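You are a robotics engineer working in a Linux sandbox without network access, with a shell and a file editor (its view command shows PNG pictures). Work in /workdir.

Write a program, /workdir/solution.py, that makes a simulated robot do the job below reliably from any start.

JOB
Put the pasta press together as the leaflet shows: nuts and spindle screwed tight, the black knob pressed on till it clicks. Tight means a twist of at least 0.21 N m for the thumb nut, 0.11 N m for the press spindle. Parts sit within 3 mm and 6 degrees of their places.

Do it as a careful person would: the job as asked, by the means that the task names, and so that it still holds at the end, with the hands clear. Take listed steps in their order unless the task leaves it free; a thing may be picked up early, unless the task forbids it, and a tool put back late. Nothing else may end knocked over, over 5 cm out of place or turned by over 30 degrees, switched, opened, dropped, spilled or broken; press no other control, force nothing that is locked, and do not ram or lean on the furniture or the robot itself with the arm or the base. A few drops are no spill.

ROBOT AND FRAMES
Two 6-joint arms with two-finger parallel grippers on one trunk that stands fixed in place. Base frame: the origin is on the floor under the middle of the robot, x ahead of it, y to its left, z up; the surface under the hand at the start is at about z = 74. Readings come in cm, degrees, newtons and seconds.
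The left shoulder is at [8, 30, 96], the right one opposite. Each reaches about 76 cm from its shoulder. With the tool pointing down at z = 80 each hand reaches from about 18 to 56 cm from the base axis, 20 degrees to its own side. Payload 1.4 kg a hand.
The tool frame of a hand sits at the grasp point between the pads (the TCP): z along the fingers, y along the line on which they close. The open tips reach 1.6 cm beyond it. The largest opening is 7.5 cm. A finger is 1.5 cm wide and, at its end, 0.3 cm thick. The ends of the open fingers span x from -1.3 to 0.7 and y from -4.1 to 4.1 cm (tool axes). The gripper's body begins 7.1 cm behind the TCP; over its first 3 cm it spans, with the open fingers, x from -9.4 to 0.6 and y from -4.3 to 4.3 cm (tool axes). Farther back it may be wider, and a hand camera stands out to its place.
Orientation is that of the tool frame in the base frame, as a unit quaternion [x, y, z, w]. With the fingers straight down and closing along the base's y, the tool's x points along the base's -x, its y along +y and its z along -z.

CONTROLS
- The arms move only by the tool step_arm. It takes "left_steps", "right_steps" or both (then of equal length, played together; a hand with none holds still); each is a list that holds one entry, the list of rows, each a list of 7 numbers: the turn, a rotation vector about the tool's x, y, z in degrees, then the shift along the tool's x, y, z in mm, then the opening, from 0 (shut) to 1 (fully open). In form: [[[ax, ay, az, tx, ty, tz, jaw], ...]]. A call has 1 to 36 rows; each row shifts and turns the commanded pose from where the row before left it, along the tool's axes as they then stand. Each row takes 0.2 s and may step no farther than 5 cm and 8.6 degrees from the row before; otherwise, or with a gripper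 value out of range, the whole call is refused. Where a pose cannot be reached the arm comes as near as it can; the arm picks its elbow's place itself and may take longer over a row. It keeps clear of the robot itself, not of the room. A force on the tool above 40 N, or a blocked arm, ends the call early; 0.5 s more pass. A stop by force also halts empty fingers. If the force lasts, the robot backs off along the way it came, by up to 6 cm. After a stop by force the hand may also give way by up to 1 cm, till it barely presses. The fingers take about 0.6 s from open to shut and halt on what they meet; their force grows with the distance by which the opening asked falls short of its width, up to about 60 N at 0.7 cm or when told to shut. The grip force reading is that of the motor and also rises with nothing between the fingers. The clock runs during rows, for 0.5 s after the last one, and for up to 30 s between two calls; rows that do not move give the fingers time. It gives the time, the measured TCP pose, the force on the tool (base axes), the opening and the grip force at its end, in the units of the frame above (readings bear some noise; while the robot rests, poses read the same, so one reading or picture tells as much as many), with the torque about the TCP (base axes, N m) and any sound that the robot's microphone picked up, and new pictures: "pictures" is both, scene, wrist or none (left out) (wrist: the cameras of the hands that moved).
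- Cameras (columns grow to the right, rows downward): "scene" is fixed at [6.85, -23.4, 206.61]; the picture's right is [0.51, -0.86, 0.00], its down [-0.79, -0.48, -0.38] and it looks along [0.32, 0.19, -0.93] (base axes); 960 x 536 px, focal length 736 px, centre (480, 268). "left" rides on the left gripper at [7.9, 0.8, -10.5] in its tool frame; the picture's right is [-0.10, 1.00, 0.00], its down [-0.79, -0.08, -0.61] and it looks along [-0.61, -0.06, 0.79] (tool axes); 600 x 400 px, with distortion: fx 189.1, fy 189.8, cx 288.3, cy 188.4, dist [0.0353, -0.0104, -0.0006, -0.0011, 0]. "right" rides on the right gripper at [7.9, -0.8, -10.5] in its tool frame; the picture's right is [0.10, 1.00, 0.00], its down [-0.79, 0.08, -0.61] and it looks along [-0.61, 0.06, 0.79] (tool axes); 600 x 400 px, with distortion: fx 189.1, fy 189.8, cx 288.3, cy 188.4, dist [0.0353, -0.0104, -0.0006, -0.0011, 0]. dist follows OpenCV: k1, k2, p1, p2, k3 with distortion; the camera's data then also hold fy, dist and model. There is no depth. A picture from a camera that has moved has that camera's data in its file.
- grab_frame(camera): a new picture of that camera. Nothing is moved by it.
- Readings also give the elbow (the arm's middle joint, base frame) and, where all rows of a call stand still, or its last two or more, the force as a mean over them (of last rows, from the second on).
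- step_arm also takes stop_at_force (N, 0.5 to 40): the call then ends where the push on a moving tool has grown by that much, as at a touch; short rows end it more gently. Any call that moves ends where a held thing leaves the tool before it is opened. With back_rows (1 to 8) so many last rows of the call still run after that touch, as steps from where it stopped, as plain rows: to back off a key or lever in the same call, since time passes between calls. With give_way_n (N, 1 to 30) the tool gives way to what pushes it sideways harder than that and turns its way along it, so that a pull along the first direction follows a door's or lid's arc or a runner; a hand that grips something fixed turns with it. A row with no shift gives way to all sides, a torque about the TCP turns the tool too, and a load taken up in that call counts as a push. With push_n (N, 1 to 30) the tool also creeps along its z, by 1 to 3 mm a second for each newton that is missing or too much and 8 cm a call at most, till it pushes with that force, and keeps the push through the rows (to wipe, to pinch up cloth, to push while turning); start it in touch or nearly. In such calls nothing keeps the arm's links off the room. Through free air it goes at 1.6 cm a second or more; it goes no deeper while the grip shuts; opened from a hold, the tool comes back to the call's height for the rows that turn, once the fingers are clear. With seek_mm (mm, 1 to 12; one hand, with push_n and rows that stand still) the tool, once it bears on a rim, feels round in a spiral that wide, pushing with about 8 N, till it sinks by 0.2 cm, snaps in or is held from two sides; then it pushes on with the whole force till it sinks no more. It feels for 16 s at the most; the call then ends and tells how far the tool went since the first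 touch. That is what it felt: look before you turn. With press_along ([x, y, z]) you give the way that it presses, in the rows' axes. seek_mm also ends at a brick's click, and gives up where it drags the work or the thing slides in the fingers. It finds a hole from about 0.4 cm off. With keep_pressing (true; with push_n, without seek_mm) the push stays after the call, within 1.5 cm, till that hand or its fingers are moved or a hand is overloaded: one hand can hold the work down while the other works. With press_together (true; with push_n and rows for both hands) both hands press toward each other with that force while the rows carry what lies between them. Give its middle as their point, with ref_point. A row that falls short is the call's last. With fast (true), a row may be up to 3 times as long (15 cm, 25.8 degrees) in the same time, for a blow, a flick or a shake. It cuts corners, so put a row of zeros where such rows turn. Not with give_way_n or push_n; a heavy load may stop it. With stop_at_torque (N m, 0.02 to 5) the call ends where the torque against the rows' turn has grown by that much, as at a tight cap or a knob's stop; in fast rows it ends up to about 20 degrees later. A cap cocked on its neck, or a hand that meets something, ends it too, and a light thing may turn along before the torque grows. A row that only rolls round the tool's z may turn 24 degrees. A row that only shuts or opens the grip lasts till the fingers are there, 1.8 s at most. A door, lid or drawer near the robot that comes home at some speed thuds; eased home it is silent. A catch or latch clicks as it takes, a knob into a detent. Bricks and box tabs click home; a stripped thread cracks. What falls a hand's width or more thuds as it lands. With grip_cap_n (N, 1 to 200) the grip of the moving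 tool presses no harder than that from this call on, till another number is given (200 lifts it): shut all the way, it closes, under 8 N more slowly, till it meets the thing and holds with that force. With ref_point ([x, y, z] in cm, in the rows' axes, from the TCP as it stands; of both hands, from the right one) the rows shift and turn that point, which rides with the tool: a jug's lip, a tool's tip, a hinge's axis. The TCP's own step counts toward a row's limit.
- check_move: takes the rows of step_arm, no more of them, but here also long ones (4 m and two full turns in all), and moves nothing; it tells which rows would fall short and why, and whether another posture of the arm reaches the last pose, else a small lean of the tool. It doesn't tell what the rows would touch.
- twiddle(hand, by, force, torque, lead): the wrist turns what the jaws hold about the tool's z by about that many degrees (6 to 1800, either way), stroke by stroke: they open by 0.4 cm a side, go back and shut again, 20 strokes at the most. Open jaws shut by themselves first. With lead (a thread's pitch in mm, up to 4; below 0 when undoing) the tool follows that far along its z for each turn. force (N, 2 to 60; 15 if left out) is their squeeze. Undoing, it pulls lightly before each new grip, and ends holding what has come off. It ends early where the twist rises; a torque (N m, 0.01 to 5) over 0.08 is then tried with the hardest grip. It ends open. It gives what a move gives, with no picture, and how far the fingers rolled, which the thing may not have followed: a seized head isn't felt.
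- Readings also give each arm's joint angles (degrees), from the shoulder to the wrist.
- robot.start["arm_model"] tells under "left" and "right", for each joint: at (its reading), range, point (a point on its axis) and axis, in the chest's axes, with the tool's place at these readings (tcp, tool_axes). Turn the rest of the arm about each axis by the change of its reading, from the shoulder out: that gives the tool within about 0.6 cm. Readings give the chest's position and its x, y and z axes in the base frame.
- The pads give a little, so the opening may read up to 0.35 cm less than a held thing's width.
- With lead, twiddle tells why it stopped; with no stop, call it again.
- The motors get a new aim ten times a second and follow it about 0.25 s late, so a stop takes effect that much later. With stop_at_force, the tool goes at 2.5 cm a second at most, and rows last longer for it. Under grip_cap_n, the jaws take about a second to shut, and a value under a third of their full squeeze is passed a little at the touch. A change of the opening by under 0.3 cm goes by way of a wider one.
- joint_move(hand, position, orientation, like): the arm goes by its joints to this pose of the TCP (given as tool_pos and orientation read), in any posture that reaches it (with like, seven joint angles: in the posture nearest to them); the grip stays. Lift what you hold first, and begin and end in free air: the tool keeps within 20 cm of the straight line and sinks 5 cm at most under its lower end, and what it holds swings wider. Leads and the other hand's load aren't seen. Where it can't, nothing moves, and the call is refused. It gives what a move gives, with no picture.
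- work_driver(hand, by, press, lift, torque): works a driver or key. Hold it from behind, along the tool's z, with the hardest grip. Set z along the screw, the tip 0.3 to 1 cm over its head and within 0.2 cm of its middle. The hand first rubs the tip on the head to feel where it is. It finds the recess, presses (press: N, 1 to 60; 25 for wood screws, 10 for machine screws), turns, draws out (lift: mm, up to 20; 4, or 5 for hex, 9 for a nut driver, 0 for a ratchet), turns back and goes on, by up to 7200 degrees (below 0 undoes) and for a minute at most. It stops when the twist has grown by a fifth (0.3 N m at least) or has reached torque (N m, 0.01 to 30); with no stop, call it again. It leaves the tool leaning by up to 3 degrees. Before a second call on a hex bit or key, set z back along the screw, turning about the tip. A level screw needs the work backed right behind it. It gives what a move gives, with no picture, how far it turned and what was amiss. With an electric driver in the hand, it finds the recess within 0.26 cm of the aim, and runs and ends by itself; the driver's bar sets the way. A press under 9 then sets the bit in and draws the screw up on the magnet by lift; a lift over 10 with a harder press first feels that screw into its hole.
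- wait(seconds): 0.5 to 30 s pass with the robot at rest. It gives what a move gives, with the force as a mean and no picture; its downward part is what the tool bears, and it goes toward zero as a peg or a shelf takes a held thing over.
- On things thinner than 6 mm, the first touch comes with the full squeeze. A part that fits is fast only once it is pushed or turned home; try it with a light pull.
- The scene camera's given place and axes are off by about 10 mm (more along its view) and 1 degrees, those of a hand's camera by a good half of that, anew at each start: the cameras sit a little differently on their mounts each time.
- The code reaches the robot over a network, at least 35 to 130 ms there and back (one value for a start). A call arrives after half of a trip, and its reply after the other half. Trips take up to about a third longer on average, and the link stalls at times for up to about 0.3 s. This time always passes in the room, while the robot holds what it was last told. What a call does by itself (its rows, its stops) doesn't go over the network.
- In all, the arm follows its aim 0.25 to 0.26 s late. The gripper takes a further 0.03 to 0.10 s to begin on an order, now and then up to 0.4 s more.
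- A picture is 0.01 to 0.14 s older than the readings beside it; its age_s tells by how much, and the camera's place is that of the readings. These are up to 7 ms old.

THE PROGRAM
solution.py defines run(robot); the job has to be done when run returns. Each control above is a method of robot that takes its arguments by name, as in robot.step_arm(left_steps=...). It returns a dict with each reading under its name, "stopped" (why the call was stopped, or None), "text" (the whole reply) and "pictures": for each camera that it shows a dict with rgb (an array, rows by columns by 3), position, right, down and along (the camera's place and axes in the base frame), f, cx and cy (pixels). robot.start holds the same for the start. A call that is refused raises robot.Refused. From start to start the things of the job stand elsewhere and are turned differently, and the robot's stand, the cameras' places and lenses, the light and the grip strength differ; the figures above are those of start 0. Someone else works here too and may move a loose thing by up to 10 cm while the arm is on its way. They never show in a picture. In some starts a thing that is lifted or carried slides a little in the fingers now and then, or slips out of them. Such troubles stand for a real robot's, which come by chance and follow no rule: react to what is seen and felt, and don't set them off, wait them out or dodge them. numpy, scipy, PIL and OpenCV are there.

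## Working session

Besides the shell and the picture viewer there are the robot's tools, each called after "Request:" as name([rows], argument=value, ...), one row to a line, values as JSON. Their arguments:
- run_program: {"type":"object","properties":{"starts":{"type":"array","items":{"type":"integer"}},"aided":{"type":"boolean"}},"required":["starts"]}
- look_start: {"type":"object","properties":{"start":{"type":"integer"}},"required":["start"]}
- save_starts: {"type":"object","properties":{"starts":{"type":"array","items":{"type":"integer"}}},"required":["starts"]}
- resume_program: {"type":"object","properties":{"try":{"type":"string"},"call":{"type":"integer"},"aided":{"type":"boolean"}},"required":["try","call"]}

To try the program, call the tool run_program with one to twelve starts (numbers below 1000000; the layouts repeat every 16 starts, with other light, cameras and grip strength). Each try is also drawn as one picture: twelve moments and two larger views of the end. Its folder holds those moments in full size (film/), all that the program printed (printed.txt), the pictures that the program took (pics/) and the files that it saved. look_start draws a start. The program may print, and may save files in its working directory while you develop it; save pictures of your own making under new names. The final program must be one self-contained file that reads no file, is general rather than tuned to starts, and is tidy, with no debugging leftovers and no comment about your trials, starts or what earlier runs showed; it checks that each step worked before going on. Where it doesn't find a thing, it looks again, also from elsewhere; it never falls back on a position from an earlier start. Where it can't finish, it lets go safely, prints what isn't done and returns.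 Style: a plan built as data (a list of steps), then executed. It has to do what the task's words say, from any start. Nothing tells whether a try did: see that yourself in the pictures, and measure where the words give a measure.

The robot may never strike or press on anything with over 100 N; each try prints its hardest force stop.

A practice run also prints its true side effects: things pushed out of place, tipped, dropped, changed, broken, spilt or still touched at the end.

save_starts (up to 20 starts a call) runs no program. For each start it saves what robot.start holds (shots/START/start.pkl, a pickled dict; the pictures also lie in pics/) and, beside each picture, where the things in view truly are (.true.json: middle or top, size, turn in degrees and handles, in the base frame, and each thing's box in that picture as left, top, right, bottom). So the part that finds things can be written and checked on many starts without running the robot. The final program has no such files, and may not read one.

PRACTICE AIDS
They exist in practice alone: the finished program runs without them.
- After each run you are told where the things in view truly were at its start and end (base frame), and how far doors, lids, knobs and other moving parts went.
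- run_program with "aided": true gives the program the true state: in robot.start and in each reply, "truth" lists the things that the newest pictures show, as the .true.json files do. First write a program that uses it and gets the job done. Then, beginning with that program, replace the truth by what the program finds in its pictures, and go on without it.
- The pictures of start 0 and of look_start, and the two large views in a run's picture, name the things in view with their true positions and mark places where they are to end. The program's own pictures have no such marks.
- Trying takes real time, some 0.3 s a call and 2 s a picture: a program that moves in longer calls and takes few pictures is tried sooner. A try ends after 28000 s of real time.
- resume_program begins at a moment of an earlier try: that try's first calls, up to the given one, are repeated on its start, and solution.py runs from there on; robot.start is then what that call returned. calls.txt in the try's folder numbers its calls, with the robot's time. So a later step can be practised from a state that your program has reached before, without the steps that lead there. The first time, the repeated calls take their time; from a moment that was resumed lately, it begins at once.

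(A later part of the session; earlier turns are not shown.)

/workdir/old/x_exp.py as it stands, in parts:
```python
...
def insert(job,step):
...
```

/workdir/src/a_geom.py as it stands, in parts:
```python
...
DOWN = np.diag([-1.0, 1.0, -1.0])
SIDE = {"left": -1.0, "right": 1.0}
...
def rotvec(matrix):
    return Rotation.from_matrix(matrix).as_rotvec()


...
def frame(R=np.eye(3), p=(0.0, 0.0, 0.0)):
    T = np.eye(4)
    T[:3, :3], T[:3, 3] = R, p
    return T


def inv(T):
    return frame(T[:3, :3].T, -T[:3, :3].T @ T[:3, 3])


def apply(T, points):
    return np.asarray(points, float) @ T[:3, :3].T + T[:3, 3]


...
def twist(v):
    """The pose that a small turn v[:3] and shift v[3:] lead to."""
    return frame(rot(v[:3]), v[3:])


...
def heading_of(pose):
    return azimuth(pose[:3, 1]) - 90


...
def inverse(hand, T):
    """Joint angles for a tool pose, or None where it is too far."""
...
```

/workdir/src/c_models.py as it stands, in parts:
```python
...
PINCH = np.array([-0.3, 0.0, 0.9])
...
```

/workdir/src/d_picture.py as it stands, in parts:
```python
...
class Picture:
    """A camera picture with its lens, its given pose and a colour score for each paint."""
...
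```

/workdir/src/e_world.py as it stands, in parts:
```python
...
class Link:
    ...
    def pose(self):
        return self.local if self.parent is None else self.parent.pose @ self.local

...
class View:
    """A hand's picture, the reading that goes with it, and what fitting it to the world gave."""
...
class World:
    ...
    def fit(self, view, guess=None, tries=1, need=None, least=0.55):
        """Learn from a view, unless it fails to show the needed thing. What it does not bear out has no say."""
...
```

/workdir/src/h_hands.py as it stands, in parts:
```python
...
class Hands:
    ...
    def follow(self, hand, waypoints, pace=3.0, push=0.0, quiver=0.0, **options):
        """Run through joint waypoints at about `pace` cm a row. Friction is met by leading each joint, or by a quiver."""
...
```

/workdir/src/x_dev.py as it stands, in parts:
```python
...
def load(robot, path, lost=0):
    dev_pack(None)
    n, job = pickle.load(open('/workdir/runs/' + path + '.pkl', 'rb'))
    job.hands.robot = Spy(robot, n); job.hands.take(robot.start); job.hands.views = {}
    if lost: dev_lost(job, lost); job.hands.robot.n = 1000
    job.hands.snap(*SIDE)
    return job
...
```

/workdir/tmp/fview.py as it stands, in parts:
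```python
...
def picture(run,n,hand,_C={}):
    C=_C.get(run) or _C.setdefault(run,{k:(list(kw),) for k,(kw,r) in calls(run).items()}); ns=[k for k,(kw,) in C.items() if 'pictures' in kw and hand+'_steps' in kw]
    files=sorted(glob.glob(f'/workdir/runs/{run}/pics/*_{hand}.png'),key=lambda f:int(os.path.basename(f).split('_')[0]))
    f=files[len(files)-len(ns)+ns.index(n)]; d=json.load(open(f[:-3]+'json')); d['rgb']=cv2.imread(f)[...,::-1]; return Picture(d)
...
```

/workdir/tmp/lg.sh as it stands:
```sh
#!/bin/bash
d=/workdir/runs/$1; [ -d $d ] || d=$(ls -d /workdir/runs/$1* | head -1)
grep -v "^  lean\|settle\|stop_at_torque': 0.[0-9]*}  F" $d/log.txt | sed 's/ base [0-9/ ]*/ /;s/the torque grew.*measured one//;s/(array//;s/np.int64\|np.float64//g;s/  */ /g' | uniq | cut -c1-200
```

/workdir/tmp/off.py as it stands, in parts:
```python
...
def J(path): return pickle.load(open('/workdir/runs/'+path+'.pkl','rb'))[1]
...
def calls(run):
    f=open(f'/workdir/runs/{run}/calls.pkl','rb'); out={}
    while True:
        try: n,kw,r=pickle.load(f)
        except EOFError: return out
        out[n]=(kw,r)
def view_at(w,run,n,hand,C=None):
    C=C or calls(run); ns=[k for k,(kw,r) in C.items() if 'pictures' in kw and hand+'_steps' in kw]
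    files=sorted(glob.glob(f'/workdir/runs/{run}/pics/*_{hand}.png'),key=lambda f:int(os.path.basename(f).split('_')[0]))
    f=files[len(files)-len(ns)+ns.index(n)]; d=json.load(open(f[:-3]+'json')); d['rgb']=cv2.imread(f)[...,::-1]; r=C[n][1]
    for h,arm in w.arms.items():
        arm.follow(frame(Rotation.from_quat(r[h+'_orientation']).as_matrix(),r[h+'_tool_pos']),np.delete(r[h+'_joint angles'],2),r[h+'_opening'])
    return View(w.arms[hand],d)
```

```bash
cd /workdir && for s in 75 73 70 66; do echo "--- $s"; tmp/lg.sh 034_start$s | grep -E "TROUBLE|SLID|examined|opening|merits" | cut -c1-230; done; tmp/lg.sh 034_start66 | sed -n '/== 5 /,$p' | head -70
```

```text
--- 75
 SLID 0.43 0.79
 SLID 0.76 0.97
 SLID 0.52 0.82
--- 73
TROUBLE the die does not rest in its place
TROUBLE the die is not seen where it was
--- 70
 SLID 0.54 0.86
TROUBLE the piston is not seen where it was
--- 66
 SLID 0.48 0.72
TROUBLE the nut slipped out of the fingers
 merits [0.3 0.49 0.29 0.24 0.31 0.1 0.3 0.26 0.32 0.39 0.38 0.32 0.28 0.35 0.3 0.22 0.28 0.4 0.45 0.32]
 examined False [6.32 8.71 1.48] [1. 0. 0.] ((44), (89))
TROUBLE the left nut is nowhere in sight
 merits [0.32 0.49 0.28 0.28 0.3 0.01 0.33 0.31 0.3 0.41 0.42 0.25 0.28 0.24 0.22 0.4 0.32 0.43 0.49 0.41]
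 examined False [6.32 8.99 1.48] [ 0.94 -0.34 0. ] ((44), (89))
TROUBLE the left nut is nowhere in sight
 merits [0.47 0.41 0.27 0.3 0.28 0.08 0.27 0.26 0.3 0.32 0.36 0.29 0.32 0.23 0.32 0.4 0.35 0.4 0.41 0.49]
 examined False [7.07 8.71 1.6 ] [ 0. 0. -1.] ((36), (74))
TROUBLE the left nut is nowhere in sight
 merits [0.43 0.48 0.33 0.33 0.29 0.23 0.28 0.25 0.3 0.33 0.36 0.25 0.32 0.36 0.31 0.38 0.39 0.41 0.42 0.37]
 examined False [6.28 8.68 1.48] [1. 0. 0.] ((43), (89))
TROUBLE the left nut is nowhere in sight
 merits [0.24 0.52 0.24 0.33 0.28 0.05 0.24 0.27 0.31 0.39 0.39 0.23 0.24 0.31 0.17 0.39 0.32 0.42 0.49 0.43]
 merits [0.46 0.88 0.67 0.69 0.54 0.44 0.58 0.53 0.54 0.41 0.72 0.65 0.64 0.65 0.54 0.81 0.61 0.63 0.72 0.59]
 examined False [6.29 8.69 1.48] [1. 0. 0.] ((4), (89))
TROUBLE the left nut is nowhere in sight
 merits [0.26 0.5 0.36 0.33 0.28 0.04 0.3 0.24 0.34 0.38 0.41 0.28 0.29 0.3 0.19 0.33 0.33 0.42 0.48 0.35]
 merits [0.49 0.81 0.76 0.74 0.49 0.38 0.66 0.47 0.5 0.69 0.7 0.71 0.74 0.63 0.57 0.74 0.5 0.72 0.72 0.57]
 examined False [6.28 8.7 1.48] [1. 0. 0.] ((6), (79))
TROUBLE the left nut is nowhere in sight
 merits [0.38 0.47 0.32 0.34 0.33 0.01 0.27 0.27 0.31 0.35 0.35 0.3 0.31 0.26 0.2 0.29 0.33 0.42 0.43 0.32]
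 examined False [6.3 8.71 1.48] [1. 0. 0.] ((42), (90))
TROUBLE the left nut is nowhere in sight
 merits [0.4 0.52 0.32 0.3 0.25 0.1 0.3 0.29 0.33 0.41 0.43 0.25 0.28 0.31 0.17 0.35 0.35 0.44 0.52 0.39]
 merits [0.7 0.8 0.71 0.71 0.46 0.45 0.67 0.46 0.54 0.63 0.76 0.66 0.73 0.65 0.53 0.74 0.6 0.72 0.74 0.63]
 examined False [6.29 8.72 1.48] [1. 0. 0.] ((4), (81))
TROUBLE the left nut is nowhere in sight
 merits [0.3 0.48 0.39 0.36 0.33 0.29 0.32 0.25 0.34 0.39 0.26 0.25 0.26 0.08 0.28 0.3 0.35 0.39 0.44 0.41]
 examined False [6.28 8.73 1.48] [1. 0. 0.] ((43), (89))
TROUBLE the left nut is nowhere in sight
== 5 set the left nut on its post
 grip 2.72 left 35 -25.0 -14.31 True [-0.57 0. -0.82] [-0.57 0. -0.82]
 #146 look nut [11.32 11.27 0. ] [0. 0.] 78/79 true [11.3 11.2 0. ] 0 -121.0
 #148 look nut [11.34 11.27 0. ] [0. 0.] 78/78 true [11.3 11.2 0. ] 0 -121.0
 #150 look nut [11.35 11.3 0. ] [0. 0.] 51/78 true [11.3 11.2 0. ] 0 -121.0
 pick error [-0.05 0.01 -0.03 0.8 -0.67 -0.95]
 #153 look nut [11.08 11.32 2.22] [ 0.4 -0.1] 43/64 true [11. 11.2 2.2] 1 -121.0
 #155 {} heard: thud|stopped in row 9 (left hand): the held thing left the tool; the commanded pose is now the measured one F [-3.4, 1.5, -1.1] M [-0.05, 0.03, 0.03] op 0.0
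TROUBLE the nut slipped out of the fingers
 #160 look nut [ 6.09 6.97 19.1 ] [-0.3 0.5] 0/0 0/0 true [ 7.1 8.8 -0.1] 151 8.0
 #163 look nut [ 6.09 6.97 19.1 ] [-0.3 0.5] 0/0 0/0 true [ 7.1 8.8 -0.1] 151 8.0
 #166 look nut [ 6.09 6.97 19.1 ] [-0.3 0.5] 0/0 0/0 true [ 7.1 8.8 -0.1] 151 8.0
 find nut True [7.12 8.73 1.6 ] [ 0. 0. -1.] (0.56, [], ((15), (20)))
 #169 look nut [7.12 8.71 1.6 ] [0. 0.] 0/0 true [ 7.1 8.8 -0.1] 151 8.0
 merits [0.3 0.49 0.29 0.24 0.31 0.1 0.3 0.26 0.32 0.39 0.38 0.32 0.28 0.35 0.3 0.22 0.28 0.4 0.45 0.32]
 examined False [6.32 8.71 1.48] [1. 0. 0.] ((44), (89))
 #169 look nut [6.32 8.71 1.48] [57.3 0. ] 44/89 true [ 7.1 8.8 -0.1] 151 8.0
TROUBLE the left nut is nowhere in sight
 #173 look nut [6.32 8.71 1.48] [57.3 0. ] 0/0 0/0 true [ 7.1 8.8 -0.1] 151 8.0
 #176 look nut [6.32 8.71 1.48] [57.3 0. ] 0/0 0/0 true [ 7.1 8.8 -0.1] 151 8.0
 #179 look nut [6.32 8.71 1.48] [57.3 0. ] 0/0 0/0 true [ 7.1 8.8 -0.1] 151 8.0
 find nut True [7.06 8.75 1.6 ] [ 0. -0. -1.] (0.52, [0.16], ((15), (22)))
 #182 look nut [7.08 8.72 1.6 ] [0. 0.] 0/0 true [ 7.1 8.8 -0.1] 151 8.0
 merits [0.32 0.49 0.28 0.28 0.3 0.01 0.33 0.31 0.3 0.41 0.42 0.25 0.28 0.24 0.22 0.4 0.32 0.43 0.49 0.41]
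 examined False [6.32 8.99 1.48] [ 0.94 -0.34 0. ] ((44), (89))
 #182 look nut [6.32 8.99 1.48] [ 53.8 -19.6] 44/89 true [ 7.1 8.8 -0.1] 151 8.0
TROUBLE the left nut is nowhere in sight
 #186 look nut [6.32 8.99 1.48] [ 53.8 -19.6] 0/0 0/0 true [ 7.1 8.8 -0.1] 151 8.0
 #189 look nut [6.32 8.99 1.48] [ 53.8 -19.6] 0/0 0/0 true [ 7.1 8.8 -0.1] 151 8.0
 #192 look nut [6.32 8.99 1.48] [ 53.8 -19.6] 0/0 0/0 true [ 7.1 8.8 -0.1] 151 8.0
 find nut True [7.08 8.71 1.6 ] [ 0. -0. -1.] (0.56, [0.36], ((18), (21)))
 #195 look nut [7.07 8.71 1.6 ] [0. 0.] 0/0 true [ 7.1 8.8 -0.1] 151 8.0
 merits [0.47 0.41 0.27 0.3 0.28 0.08 0.27 0.26 0.3 0.32 0.36 0.29 0.32 0.23 0.32 0.4 0.35 0.4 0.41 0.49]
 examined False [7.07 8.71 1.6 ] [ 0. 0. -1.] ((36), (74))
 #195 look nut [7.07 8.71 1.6 ] [0. 0.] 36/74 true [ 7.1 8.8 -0.1] 151 8.0
TROUBLE the left nut is nowhere in sight
 #199 look nut [7.07 8.71 1.6 ] [0. 0.] 0/0 0/0 true [ 7.1 8.8 -0.1] 151 8.0
 #202 look nut [7.07 8.71 1.6 ] [0. 0.] 0/0 0/0 true [ 7.1 8.8 -0.1] 151 8.0
 #205 look nut [7.07 8.71 1.6 ] [0. 0.] 0/0 0/0 true [ 7.1 8.8 -0.1] 151 8.0
 find nut True [7.08 8.69 1.6 ] [ 0. 0. -1.] (0.56, [], ((16), (19)))
 #208 look nut [7.08 8.68 1.6 ] [0. 0.] 0/0 true [ 7.1 8.8 -0.1] 151 8.0
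 merits [0.43 0.48 0.33 0.33 0.29 0.23 0.28 0.25 0.3 0.33 0.36 0.25 0.32 0.36 0.31 0.38 0.39 0.41 0.42 0.37]
 examined False [6.28 8.68 1.48] [1. 0. 0.] ((43), (89))
 #208 look nut [6.28 8.68 1.48] [57.3 0. ] 43/89 true [ 7.1 8.8 -0.1] 151 8.0
TROUBLE the left nut is nowhere in sight
 #212 look nut [6.28 8.68 1.48] [57.3 0. ] 0/0 0/0 true [ 7.1 8.8 -0.1] 151 8.0
 #215 look nut [6.28 8.68 1.48] [57.3 0. ] 0/0 0/0 true [ 7.1 8.8 -0.1] 151 8.0
 #218 look nut [6.28 8.68 1.48] [57.3 0. ] 0/0 0/0 true [ 7.1 8.8 -0.1] 151 8.0
 find nut True [7.08 8.7 1.6 ] [ 0. -0. -1.] (0.55, [], ((19), (22)))
 #221 look nut [7.09 8.69 1.6 ] [0. 0.] 0/0 true [ 7.1 8.8 -0.1] 151 8.0
 merits [0.24 0.52 0.24 0.33 0.28 0.05 0.24 0.27 0.31 0.39 0.39 0.23 0.24 0.31 0.17 0.39 0.32 0.42 0.49 0.43]
 #223 look nut [6.13 9.15 1.48] [ 55.3 -14.8] 0/0 true [ 7.1 8.8 -0.1] 151 8.0
 merits [0.46 0.88 0.67 0.69 0.54 0.44 0.58 0.53 0.54 0.41 0.72 0.65 0.64 0.65 0.54 0.81 0.61 0.63 0.72 0.59]
 examined False [6.29 8.69 1.48] [1. 0. 0.] ((4), (89))
 #223 look nut [6.29 8.69 1.48] [57.3 0. ] 4/89 true [ 7.1 8.8 -0.1] 151 8.0
TROUBLE the left nut is nowhere in sight
 #227 look nut [6.29 8.69 1.48] [57.3 0. ] 0/0 0/0 true [ 7.1 8.8 -0.1] 151 8.0
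 #230 look nut [6.29 8.69 1.48] [57.3 0. ] 0/0 0/0 true [ 7.1 8.8 -0.1] 151 8.0
 #233 look nut [6.29 8.69 1.48] [57.3 0. ] 0/0 0/0 true [ 7.1 8.8 -0.1] 151 8.0
 find nut True [7.06 8.7 1.6 ] [ 0. 0. -1.] (0.53, [0.51, 0.07], ((17), (22)))
 #236 look nut [7.08 8.7 1.6 ] [0. 0.] 0/0 true [ 7.1 8.8 -0.1] 151 8.0
 merits [0.26 0.5 0.36 0.33 0.28 0.04 0.3 0.24 0.34 0.38 0.41 0.28 0.29 0.3 0.19 0.33 0.33 0.42 0.48 0.35]
 #238 look nut [6.12 9.2 1.48] [ 54.8 -16.7] 0/0 true [ 7.1 8.8 -0.1] 151 8.0
 merits [0.49 0.81 0.76 0.74 0.49 0.38 0.66 0.47 0.5 0.69 0.7 0.71 0.74 0.63 0.57 0.74 0.5 0.72 0.72 0.57]
 examined False [6.28 8.7 1.48] [1. 0. 0.] ((6), (79))
 #238 look nut [6.28 8.7 1.48] [57.3 0. ] 6/79 true [ 7.1 8.8 -0.1] 151 8.0
TROUBLE the left nut is nowhere in sight
 #242 look nut [6.28 8.7 1.48] [57.3 0. ] 0/0 0/0 true [ 7.1 8.8 -0.1] 151 8.0
 #245 look nut [6.28 8.7 1.48] [57.3 0. ] 0/0 0/0 true [ 7.1 8.8 -0.1] 151 8.0
 #248 look nut [6.28 8.7 1.48] [57.3 0. ] 0/0 0/0 true [ 7.1 8.8 -0.1] 151 8.0
```

```bash
cd /workdir && ls runs/033_start75/pics | grep png | tail -90 | tr '\n' ' '; cat tmp/mo.py; cat tmp/slips.py
```

```text
453_right.png 455_right.png 458_right.png 462_right.png 466_left.png 466_right.png 470_left.png 470_right.png 474_left.png 474_right.png 478_left.png 478_right.png 480_left.png 480_right.png 484_left.png 484_right.png 489_left.png 489_right.png 491_left.png 491_right.png 499_left.png 499_right.png 519_left.png 519_right.png 540_left.png 540_right.png 560_left.png 560_right.png 579_left.png 579_right.png 599_left.png 599_right.png 623_left.png 623_right.png 629_left.png 629_right.png 631_left.png 631_right.png 645_left.png 645_right.png 655_left.png 655_right.png 657_left.png 657_right.png 670_left.png 670_right.png 672_left.png 672_right.png 681_left.png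 681_right.png 687_left.png 687_right.png 689_left.png 689_right.png 699_left.png 699_right.png 701_left.png 701_right.png 710_left.png 710_right.png 712_left.png 712_right.png 721_left.png 721_right.png 723_left.png 723_right.png 732_left.png 732_right.png 734_left.png 734_right.png 744_left.png 744_right.png 746_left.png 746_right.png 755_left.png 755_right.png 757_left.png 757_right.png 766_left.png 766_right.png 768_left.png 768_right.png 777_left.png 777_right.png 779_left.png 779_right.png 788_left.png 788_right.png 791_left.png 791_right.png """mo.py run:name ... -> tmp/a.png montage of overlay pictures (2 per row); name may have @x,y,w crop"""
import sys,cv2,glob,numpy as np
ims=[]
for a in sys.argv[1:]:
    run,n=a.split(':'); crop=None
    if '@' in n: n,c=n.split('@'); crop=list(map(int,c.split(',')))
    f=f'/workdir/runs/{run}/'+(n if '.' in n else f'o{int(n[:-1]):04d}{n[-1]}.jpg'); im=cv2.imread(glob.glob(f)[0])
    if crop: x,y,w=crop; im=im[max(y-w//3,0):y+w//3,max(x-w//2,0):x+w//2]
    im=cv2.resize(im,(780,520),interpolation=cv2.INTER_AREA if im.shape[1]>780 else cv2.INTER_CUBIC); cv2.putText(im,a,(5,18),0,.55,(0,255,255),1); ims.append(im)
if len(ims)%2: ims.append(ims[0]*0)
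cv2.imwrite('/workdir/tmp/a.png',np.vstack([np.hstack(ims[i:i+2]) for i in range(0,len(ims),2)]))
import sys,pickle,glob,os,numpy as np
np.set_printoptions(precision=2,suppress=True,linewidth=200)
for d in sorted(glob.glob('/workdir/runs/0*')):
    if len(sys.argv)>1 and not os.path.basename(d).startswith(sys.argv[1]): continue
    if not os.path.exists(d+'/calls.pkl'): continue
    f=open(d+'/calls.pkl','rb'); C=[]
    while True:
        try: C.append(pickle.load(f))
        except Exception: break
    for i,c in enumerate(C):
        try: n,kw,r=c
        except Exception: break
        if r.get('stopped') and 'left the tool' in r['stopped']:
            h='left' if '(left' in r['stopped'] else 'right'
            p=C[i-1][2]
            # time of grasp
            j=i-1
            while j>0 and abs(C[j-1][2][h+'_opening']-p[h+'_opening'])<0.4: j-=1
            before={t['name']+str(k):t for k,t in enumerate(p.get('truth',[]))}
            after=[(t['name'],t['centre'],t['tilt']) for c2 in C[i:i+14] for t in c2[2].get('truth',[]) if t['tilt']>20]
            print(os.path.basename(d),n,h,'t',r['time_s'],'held for',round(r['time_s']-C[j][2]['time_s'],1),'op',p[h+'_opening'],'->',r[h+'_opening'],'gf',p[h+'_grip_force'],'pos',r[h+'_tool_pos'],'from',C[j][2][h+'_tool_pos'],after[-1:],[l for c2 in C[i:i+2] for l in c2[2]['text'].split('\n') if 'heard' in l])
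```

```bash
cd /workdir && python tmp/mo.py 034_start66:169l 034_start66:223l 033_start75:pics/689_right.png 033_start75:pics/689_left.png 033_start75:pics/631_left.png 033_start75:pics/631_right.png; python tmp/slips.py | cut -c1-250
```

```text
027_start13 105 left t 262.9 held for 8.9 op 2.06 -> 0.0 gf 60.2 pos [46.12, -0.11, 94.76] from [38.38, 11.47, 78.26] [] []
028_start33 541 right t 1159.3 held for 5.1 op 2.63 -> 0.0 gf 59.7 pos [49.11, -11.48, 94.35] from [50.04, -10.78, 93.16] [] []
028_start40 151 right t 383.8 held for 8.5 op 3.56 -> 0.0 gf 49.6 pos [43.44, -15.57, 90.94] from [37.49, -26.66, 76.16] [] []
028_start40 528 right t 1338.2 held for 9.2 op 2.7 -> 0.0 gf 49.7 pos [47.05, -11.82, 98.85] from [48.29, -23.62, 76.26] [] ['heard: thud']
028_start42 539 right t 1247.2 held for 6.9 op 2.67 -> 0.0 gf 50.5 pos [46.91, -11.46, 91.68] from [49.81, -11.06, 92.4] [] []
029_start50 156 left t 403.6 held for 1.0 op 0.0 -> 0.0 gf 32.5 pos [61.17, 6.36, 79.72] from [61.14, 6.37, 79.61] [] []
029_start51 348 right t 879.0 held for 9.8 op 2.69 -> 0.0 gf 56.2 pos [50.25, -18.49, 92.26] from [50.26, -18.96, 75.71] [] []
029_start51 376 right t 933.0 held for 10.6 op 2.69 -> 0.0 gf 56.0 pos [48.71, -11.61, 96.91] from [49.44, -20.24, 75.27] [] ['heard: thud']
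029_start54 159 left t 409.2 held for 9.7 op 2.69 -> 0.0 gf 50.3 pos [56.04, 2.02, 94.69] from [60.87, 6.06, 77.17] [('thumb nut', [64.8, 5.2, 74.8], 180)] []
029_start55 388 right t 951.4 held for 10.6 op 2.7 -> 0.0 gf 51.1 pos [49.55, -15.73, 95.82] from [50.98, -22.45, 77.15] [] []
029_start55 879 left t 2090.7 held for 8.7 op 2.05 -> 0.0 gf 51.2 pos [55.32, 7.82, 98.56] from [56.15, 14.86, 75.03] [] ['heard: thud']
034_start66 155 left t 378.8 held for 10.4 op 2.89 -> 0.0 gf 60.3 pos [55.45, 2.28, 95.55] from [60.74, 6.46, 76.47] [('thumb nut', [57.1, 3.8, 75.4], 151)] ['heard: thud']
```

View /workdir/tmp/a.png

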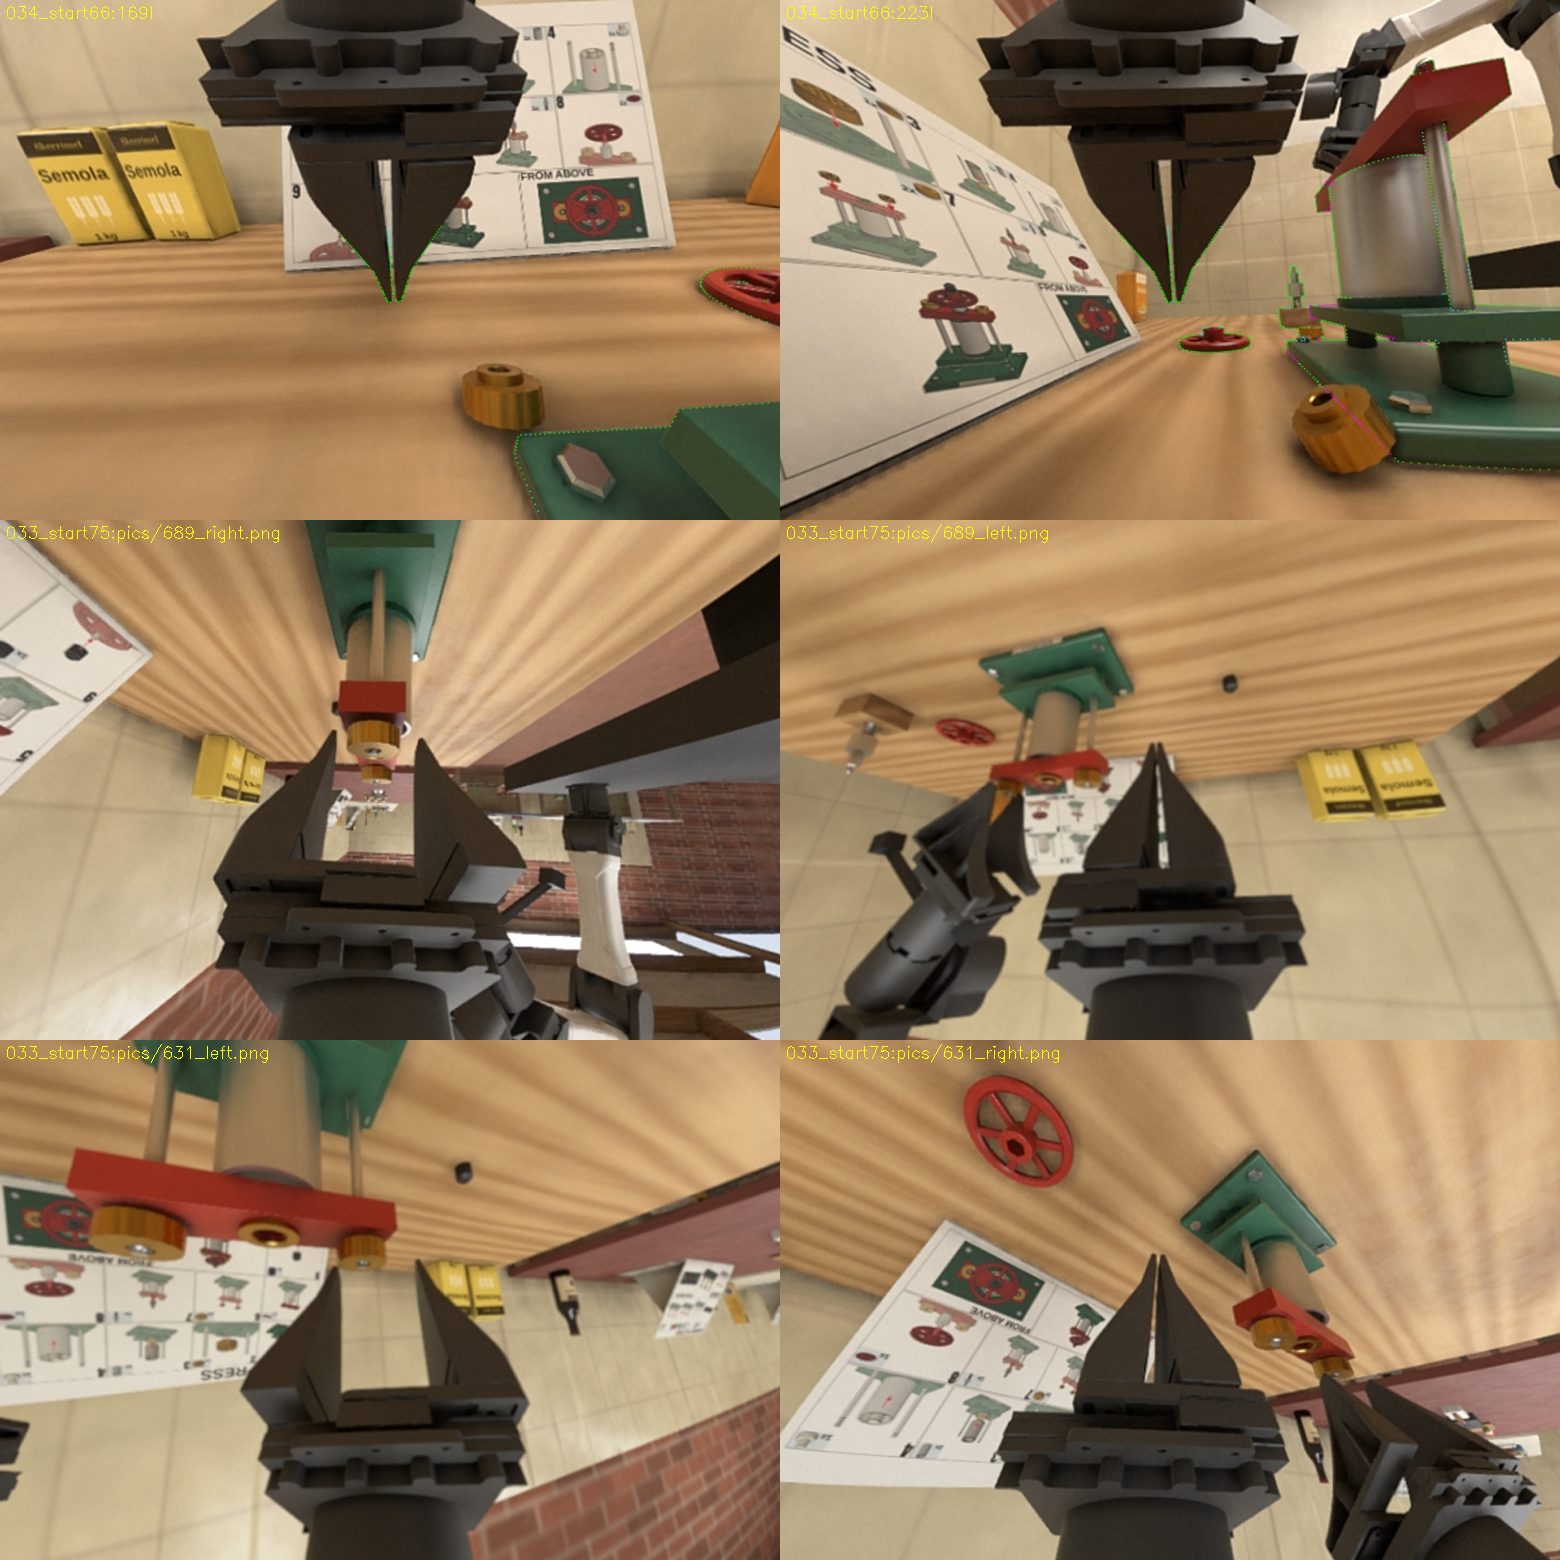

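```bash
cd /workdir && cat > tmp/post.py <<'EOF'
import sys
exec(open('/workdir/tmp/off.py').read())
def pic(run,n,h):
    f=f'/workdir/runs/{run}/pics/{n:03d}_{h}.png'; d=json.load(open(f[:-3]+'json')); d['rgb']=cv2.imread(f)[...,::-1]; return d
def setup(run,dev):
    C=calls(dev); ns=[k for k,(kw,r) in C.items() if 'pictures' in kw and 'left_steps' in kw and 'right_steps' in kw]
    loc={}
    for h in SIDE:
        w=J(dev+'/s1').world; v=view_at(w,dev,ns[0],h,C); loc[h]=inv(w.arms[h].read)@v.picture.given
    return loc
if __name__=='__main__':
    run,dev='033_start75','034_start75'; loc=setup(run,dev)
    w=J(dev+'/s10').world
    for n,work in [(489,'right'),(491,'right'),(499,'right'),(599,'right'),(623,'right'),(629,'left'),(631,'left'),(645,'left'),(655,'left'),(657,'left'),(670,'left'),(672,'left'),(681,'left'),(687,'right'),(689,'right'),(699,'right'),(701,'right'),(788,'right'),(791,'right')]:
        D={h:pic(run,n,h) for h in SIDE}
        for h,arm in w.arms.items():
            read=Picture(D[h]).given@inv(loc[h]); arm.follow(read,inverse(h,read),4.5 if h==work else 0.2)
        vs=[View(w.arms[h],D[h]) for h in SIDE]
        for v in vs: w.fit(v,tries=2)
        nut=w.things[work+' nut']; T=w.arms[work].tool.pose
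        print(n,work,'pinch-nut',apply(T,PINCH)-nut.pose[:3,3],'heading',round(heading_of(T)),'lean',round(np.degrees(np.arccos(-T[2,2]))),[v.support[nut] for v in vs],[v.support[w.things['base']] for v in vs])
EOF
OMP_NUM_THREADS=1 python tmp/post.py | sed 's/np.int64//g'
```

```text
489 right pinch-nut [-0.09  0.09  3.93] heading 84 lean 40 [((11), (20)), ((22), (47))] [((135), (162)), ((151), (171))]
491 right pinch-nut [-0.29  0.01  2.14] heading 84 lean 40 [((8), (20)), ((17), (48))] [((135), (162)), ((159), (187))]
499 right pinch-nut [-0.08  0.05  1.53] heading 83 lean 40 [((4), (15)), ((11), (40))] [((131), (161)), ((169), (192))]
599 right pinch-nut [0.02 0.14 0.98] heading 84 lean 40 [((3), (16)), ((27), (51))] [((124), (165)), ((182), (201))]
623 right pinch-nut [0.03 0.11 1.03] heading 84 lean 40 [((3), (14)), ((31), (45))] [((130), (161)), ((177), (198))]
629 left pinch-nut [-0.42  0.37  3.26] heading 26 lean 39 [((54), (64)), ((20), (27))] [((176), (214)), ((163), (192))]
631 left pinch-nut [-0.64  0.61  2.46] heading 26 lean 39 [((47), (57)), ((21), (25))] [((179), (229)), ((162), (188))]
645 left pinch-nut [-1.28  0.06  0.92] heading 26 lean 40 [((20), (30)), ((11), (15))] [((210), (267)), ((158), (185))]
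655 left pinch-nut [-1.29  0.16  4.55] heading 25 lean 40 [((51), (57)), ((31), (36))] [((158), (196)), ((173), (190))]
657 left pinch-nut [-1.21  0.27  1.98] heading 26 lean 40 [((38), (52)), ((23), (25))] [((190), (247)), ((171), (189))]
670 left pinch-nut [0.27 0.04 4.23] heading 26 lean 40 [((56), (64)), ((33), (36))] [((137), (169)), ((172), (190))]
672 left pinch-nut [0.2  0.06 2.07] heading 26 lean 40 [((43), (56)), ((25), (28))] [((177), (225)), ((182), (196))]
681 left pinch-nut [0.26 0.09 1.2 ] heading 25 lean 40 [((26), (55)), ((21), (23))] [((198), (252)), ((173), (188))]
687 right pinch-nut [-0.01 -0.03  3.11] heading 83 lean 39 [((8), (23)), ((36), (40))] [((176), (209)), ((141), (179))]
689 right pinch-nut [-0.24 -0.13  1.4 ] heading 84 lean 39 [((6), (19)), ((25), (37))] [((177), (210)), ((172), (194))]
699 right pinch-nut [-0.12 -0.05  3.18] heading 84 lean 40 [((6), (21)), ((39), (44))] [((182), (212)), ((156), (180))]
701 right pinch-nut [-0.24 -0.05  1.75] heading 84 lean 40 [((6), (17)), ((36), (44))] [((177), (211)), ((167), (193))]
788 right pinch-nut [-0.16 -0.03  3.29] heading 84 lean 39 [((7), (24)), ((36), (40))] [((183), (214)), ((149), (178))]
791 right pinch-nut [-0.19 -0.06  1.76] heading 84 lean 40 [((7), (19)), ((30), (39))] [((186), (216)), ((165), (194))]
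```

```bash
cd /workdir && cat > tmp/cmd2.py <<'EOF'
import sys,pickle,numpy as np
sys.path.insert(0,'/workdir/src')
from a_geom import *
np.set_printoptions(precision=2,suppress=True,linewidth=200)
def rd(r,h): return frame(Rotation.from_quat(r[h+'_orientation']).as_matrix(),r[h+'_tool_pos'])
for run in sys.argv[1:]:
  for both in (0,1):
    f=open(f'/workdir/runs/{run}/calls.pkl','rb'); C={}; res={h:[] for h in SIDE}; dirty={h:False for h in SIDE}
    while True:
        try: n,kw,r=pickle.load(f)
        except EOFError: break
        for h in SIDE:
            if h+'_steps' in kw and h in C:
                for row in kw[h+'_steps'][0]: C[h]=C[h]@twist(np.r_[np.radians(row[:3]),np.array(row[3:6])/10])
                if dirty[h] and 'pictures' not in kw and r[h+'_grip_force']<5 and not r['stopped']: res[h][-1].append(rd(r,h)[:3,3]-C[h][:3,3])
            if r['stopped']:
                if h+'_steps' in kw: C[h]=rd(r,h); dirty[h]=False
                else:
                    if both and h in C: C[h]=rd(r,h)
                    if not dirty[h]: res[h].append([])
                    dirty[h]=True
    print(run,'both' if both else 'own ',[(h[0],len(x),np.mean(x,0)) for h in SIDE for x in res[h] if x])
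EOF
python tmp/cmd2.py 034_start75 034_start73 029_start51 029_start50 | sed 's/array//g'
```

```text
034_start75 own  [('l', 15, ([0.  , 0.02, 0.14]))]
034_start75 both [('l', 15, ([0.07, 0.  , 0.35]))]
034_start73 own  []
034_start73 both []
029_start51 own  [('l', 15, ([-0.05,  0.12, -0.16])), ('r', 5, ([-0.1 , -0.09,  1.51]))]
029_start51 both [('l', 15, ([0.03, 0.  , 0.25])), ('r', 5, ([-0.02, -0.02,  0.25]))]
029_start50 own  [('l', 15, ([-0.05, -0.04, -0.12]))]
029_start50 both [('l', 15, ([ 0.11, -0.05,  0.24]))]
```

```bash
cd /workdir && python - <<'EOF'
import pickle
for run in ('034_start75','029_start51'):
    f=open(f'/workdir/runs/{run}/calls.pkl','rb'); prev=None; show=0
    while True:
        try: n,kw,r=pickle.load(f)
        except EOFError: break
        if r['stopped']:
            o='left' if 'right_steps' in kw else 'right'; show=2
            print(run,n,o,prev[o+'_tool_pos'],r[o+'_tool_pos'],r['stopped'][20:60],end=' ')
        elif show:
            show-=1
            if not show: print(r[o+'_tool_pos'])
        prev=r
EOF
```

```text
034_start75 483 right [50.48, -21.58, 92.19] [50.47, -21.59, 92.18] eft hand): the torque grew by the amount [50.47, -21.59, 92.17]
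034_start75 501 left [38.43, 10.91, 96.1] [38.41, 10.88, 96.08] ght hand): the torque grew by the amount [38.41, 10.88, 96.08]
029_start51 348 left [46.41, 8.28, 93.05] [46.43, 8.29, 93.09] ght hand): the held thing left the tool; [36.75, 26.21, 96.64]
029_start51 376 left [46.68, 8.57, 93.46] [46.7, 8.58, 93.5] ight hand): the held thing left the tool [36.81, 26.36, 96.63]
029_start51 568 right [52.46, -20.11, 92.46] [52.46, -20.13, 92.46] eft hand): the torque grew by the amount [52.46, -20.13, 92.45]
029_start51 587 left [36.84, 11.57, 95.99] [36.82, 11.56, 95.96] ight hand): the torque grew by the amoun [36.82, 11.56, 95.96]
```

```bash
cd /workdir && python - <<'EOF'
import pickle,glob
for run in ('027_start13','028_start40','029_start51','029_start54','029_start55','034_start66','028_start33','028_start42'):
    f=open(f'/workdir/runs/{run}/calls.pkl','rb'); show=0
    while True:
        try: n,kw,r=pickle.load(f)
        except EOFError: break
        if r['stopped'] and 'left the tool' in r['stopped']:
            o='left' if 'left_steps' in kw else 'right'; show=2
            print(); print(run,n,o,r['stopped'][:18],len(kw[o+'_steps'][0]),r[o+'_tool_pos'],end=' ')
        elif show:
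            show-=1; print('moved' if o+'_steps' in kw else r[o+'_tool_pos'],end=' ')
            if o+'_steps' in kw: show=0
EOF
```

```text
027_start13 105 left stopped in row 10  10 [46.12, -0.11, 94.76] [46.09, -0.14, 94.76] moved 
028_start40 151 right stopped in row 8 ( 13 [43.44, -15.57, 90.94] [43.41, -15.63, 90.89] moved 
028_start40 528 right stopped in row 11  11 [47.05, -11.82, 98.85] [47.06, -11.87, 98.9] moved 
029_start51 348 right stopped in row 7 ( 11 [50.25, -18.49, 92.26] [50.24, -18.52, 92.24] moved 
029_start51 376 right stopped in row 11  11 [48.71, -11.61, 96.91] moved 
029_start54 159 left stopped in row 8 ( 11 [56.04, 2.02, 94.69] moved 
029_start55 388 right stopped in row 9 ( 12 [49.55, -15.73, 95.82] [49.55, -15.78, 95.8] moved 
029_start55 879 left stopped in row 11  14 [55.32, 7.82, 98.56] moved 
034_start66 155 left stopped in row 9 ( 11 [55.45, 2.28, 95.55] moved 
028_start33 541 right stopped in row 2 ( 2 [49.11, -11.48, 94.35] moved 
028_start42 539 right stopped in row 2 ( 2 [46.91, -11.46, 91.68] moved 
```

```bash
cd /workdir && cat > tmp/cmd2.py <<'EOF'
import sys,pickle,numpy as np
sys.path.insert(0,'/workdir/src')
from a_geom import *
np.set_printoptions(precision=2,suppress=True,linewidth=200)
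def rd(r,h): return frame(Rotation.from_quat(r[h+'_orientation']).as_matrix(),r[h+'_tool_pos'])
for run in sys.argv[1:]:
    f=open(f'/workdir/runs/{run}/calls.pkl','rb'); L=[]
    while True:
        try: L.append(pickle.load(f))
        except EOFError: break
    print(run)
    for h in SIDE:
        C=frame(DOWN,(40,-30*SIDE[h],88.6)); res=[]; out=[]
        for n,kw,r in L:
            if h+'_steps' in kw:
                for row in kw[h+'_steps'][0]: C=C@twist(np.r_[np.radians(row[:3]),np.array(row[3:6])/10])
                if 'pictures' not in kw and r[h+'_grip_force']<5 and not r['stopped'] and np.abs(np.array(kw[h+'_steps'][0])[:,:6]).sum()>10:
                    R=rd(r,h); res.append(np.r_[R[:3,3]-C[:3,3],np.degrees(rotvec(R[:3,:3]@C[:3,:3].T))])
            if r['stopped'] or n==L[-1][0]:
                if res: print('  ',h[0],len(res),np.median(res,0))
                res=[]
                own=h+'_steps' in kw
                print('     stop',n,'own' if own else 'other',(r['stopped'] or '')[28:50],'read-cmd',rd(r,h)[:3,3]-C[:3,3] if not own else '')
                if own: C=rd(r,h)
EOF
python tmp/cmd2.py 029_start51 029_start55 028_start40
```

```text
029_start51
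   l 69 [-0.22  0.33  0.12  0.32 -0.39 -0.12]
     stop 348 other ): the held thing left read-cmd [-0.25  0.4   0.02]
   l 6 [-0.11  0.5  -0.04  0.18 -0.26 -0.35]
     stop 376 other d): the held thing lef read-cmd [-0.04  0.68  0.44]
   l 12 [-0.16  0.69  0.31 -0.34 -0.47 -0.31]
     stop 568 own ): the torque grew by  read-cmd 
   l 4 [ 0.08  0.06  0.41 -0.5  -0.32  0.49]
     stop 587 other d): the torque grew by read-cmd [-0.01  0.02 -0.39]
   l 14 [-0.04  0.16 -0.1   0.38  0.09  0.69]
     stop 851 other  read-cmd [-0.01 -0.2  -0.12]
   r 26 [-0.58 -0.27 -0.03 -0.24  0.68  0.2 ]
     stop 348 own ): the held thing left read-cmd 
   r 9 [-0.09 -0.43 -0.05 -0.23  0.35  0.24]
     stop 376 own d): the held thing lef read-cmd 
   r 45 [-0.03  0.08  0.87  0.15 -1.27 -0.12]
     stop 568 other ): the torque grew by  read-cmd [-0.05 -0.06  1.17]
   r 5 [-0.14 -0.13  1.51  0.83 -1.09  0.31]
     stop 587 own d): the torque grew by read-cmd 
   r 45 [-0.1   0.09  0.3  -0.15 -0.14 -0.14]
     stop 851 own  read-cmd 
029_start55
   l 85 [ 2.95  7.74 -0.04  0.16  0.61 10.63]
     stop 388 other ): the held thing left read-cmd [ 2.77  6.59 -0.11]
   l 12 [ 2.23  7.43 -0.04  0.54  0.43 11.  ]
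     stop 574 own : the torque grew by t read-cmd 
   l 4 [ 0.11  0.15  0.23 -0.07  0.07  0.06]
     stop 598 other ): the torque grew by  read-cmd [ 0.16  0.1  -0.29]
   l 12 [0.16 0.21 0.15 0.79 0.57 0.29]
     stop 879 own ): the held thing left read-cmd 
   l 12 [ 0.17  0.36  0.67 -0.18 -0.67  0.55]
     stop 928 other  read-cmd [ 0.03 -0.07  0.05]
   r 38 [-0.08 -0.19  0.01 -0.37 -0.7   0.07]
     stop 388 own ): the held thing left read-cmd 
   r 45 [-0.01 -0.24  0.08 -0.41 -0.12 -0.47]
     stop 574 other : the torque grew by t read-cmd [-0.04 -0.29  0.26]
   r 4 [ 0.01 -0.29  0.58  0.46 -0.68 -0.14]
     stop 598 own ): the torque grew by  read-cmd 
   r 50 [-0.08  0.04  0.35 -0.29 -0.4   0.54]
     stop 879 other ): the held thing left read-cmd [ 0.12 -0.06  0.44]
   r 7 [ 0.24 -0.25  0.47  0.07 -0.23  0.85]
     stop 928 own  read-cmd 
028_start40
   l 30 [-0.16 -0.24  0.16 -0.27 -0.34 -0.66]
     stop 151 other ): the held thing left read-cmd [-0.69  0.13  0.17]
   l 44 [-0.8   0.06  0.55 -0.59 -0.2  -0.77]
     stop 528 other d): the held thing lef read-cmd [-0.5   0.19  0.55]
   l 30 [-0.55  0.16  0.62 -0.4  -0.66 -0.19]
     stop 1046 other  read-cmd [-0.33  0.06  0.12]
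   r 30 [-0.31 -0.4  -0.2  -0.63  0.07  0.07]
     stop 151 own ): the held thing left read-cmd 
   r 21 [-0.06 -0.24 -0.1  -0.37  0.3  -0.03]
     stop 528 own d): the held thing lef read-cmd 
   r 106 [-0.1  -0.07  0.83  0.09 -0.86 -0.23]
     stop 1046 own  read-cmd 
```

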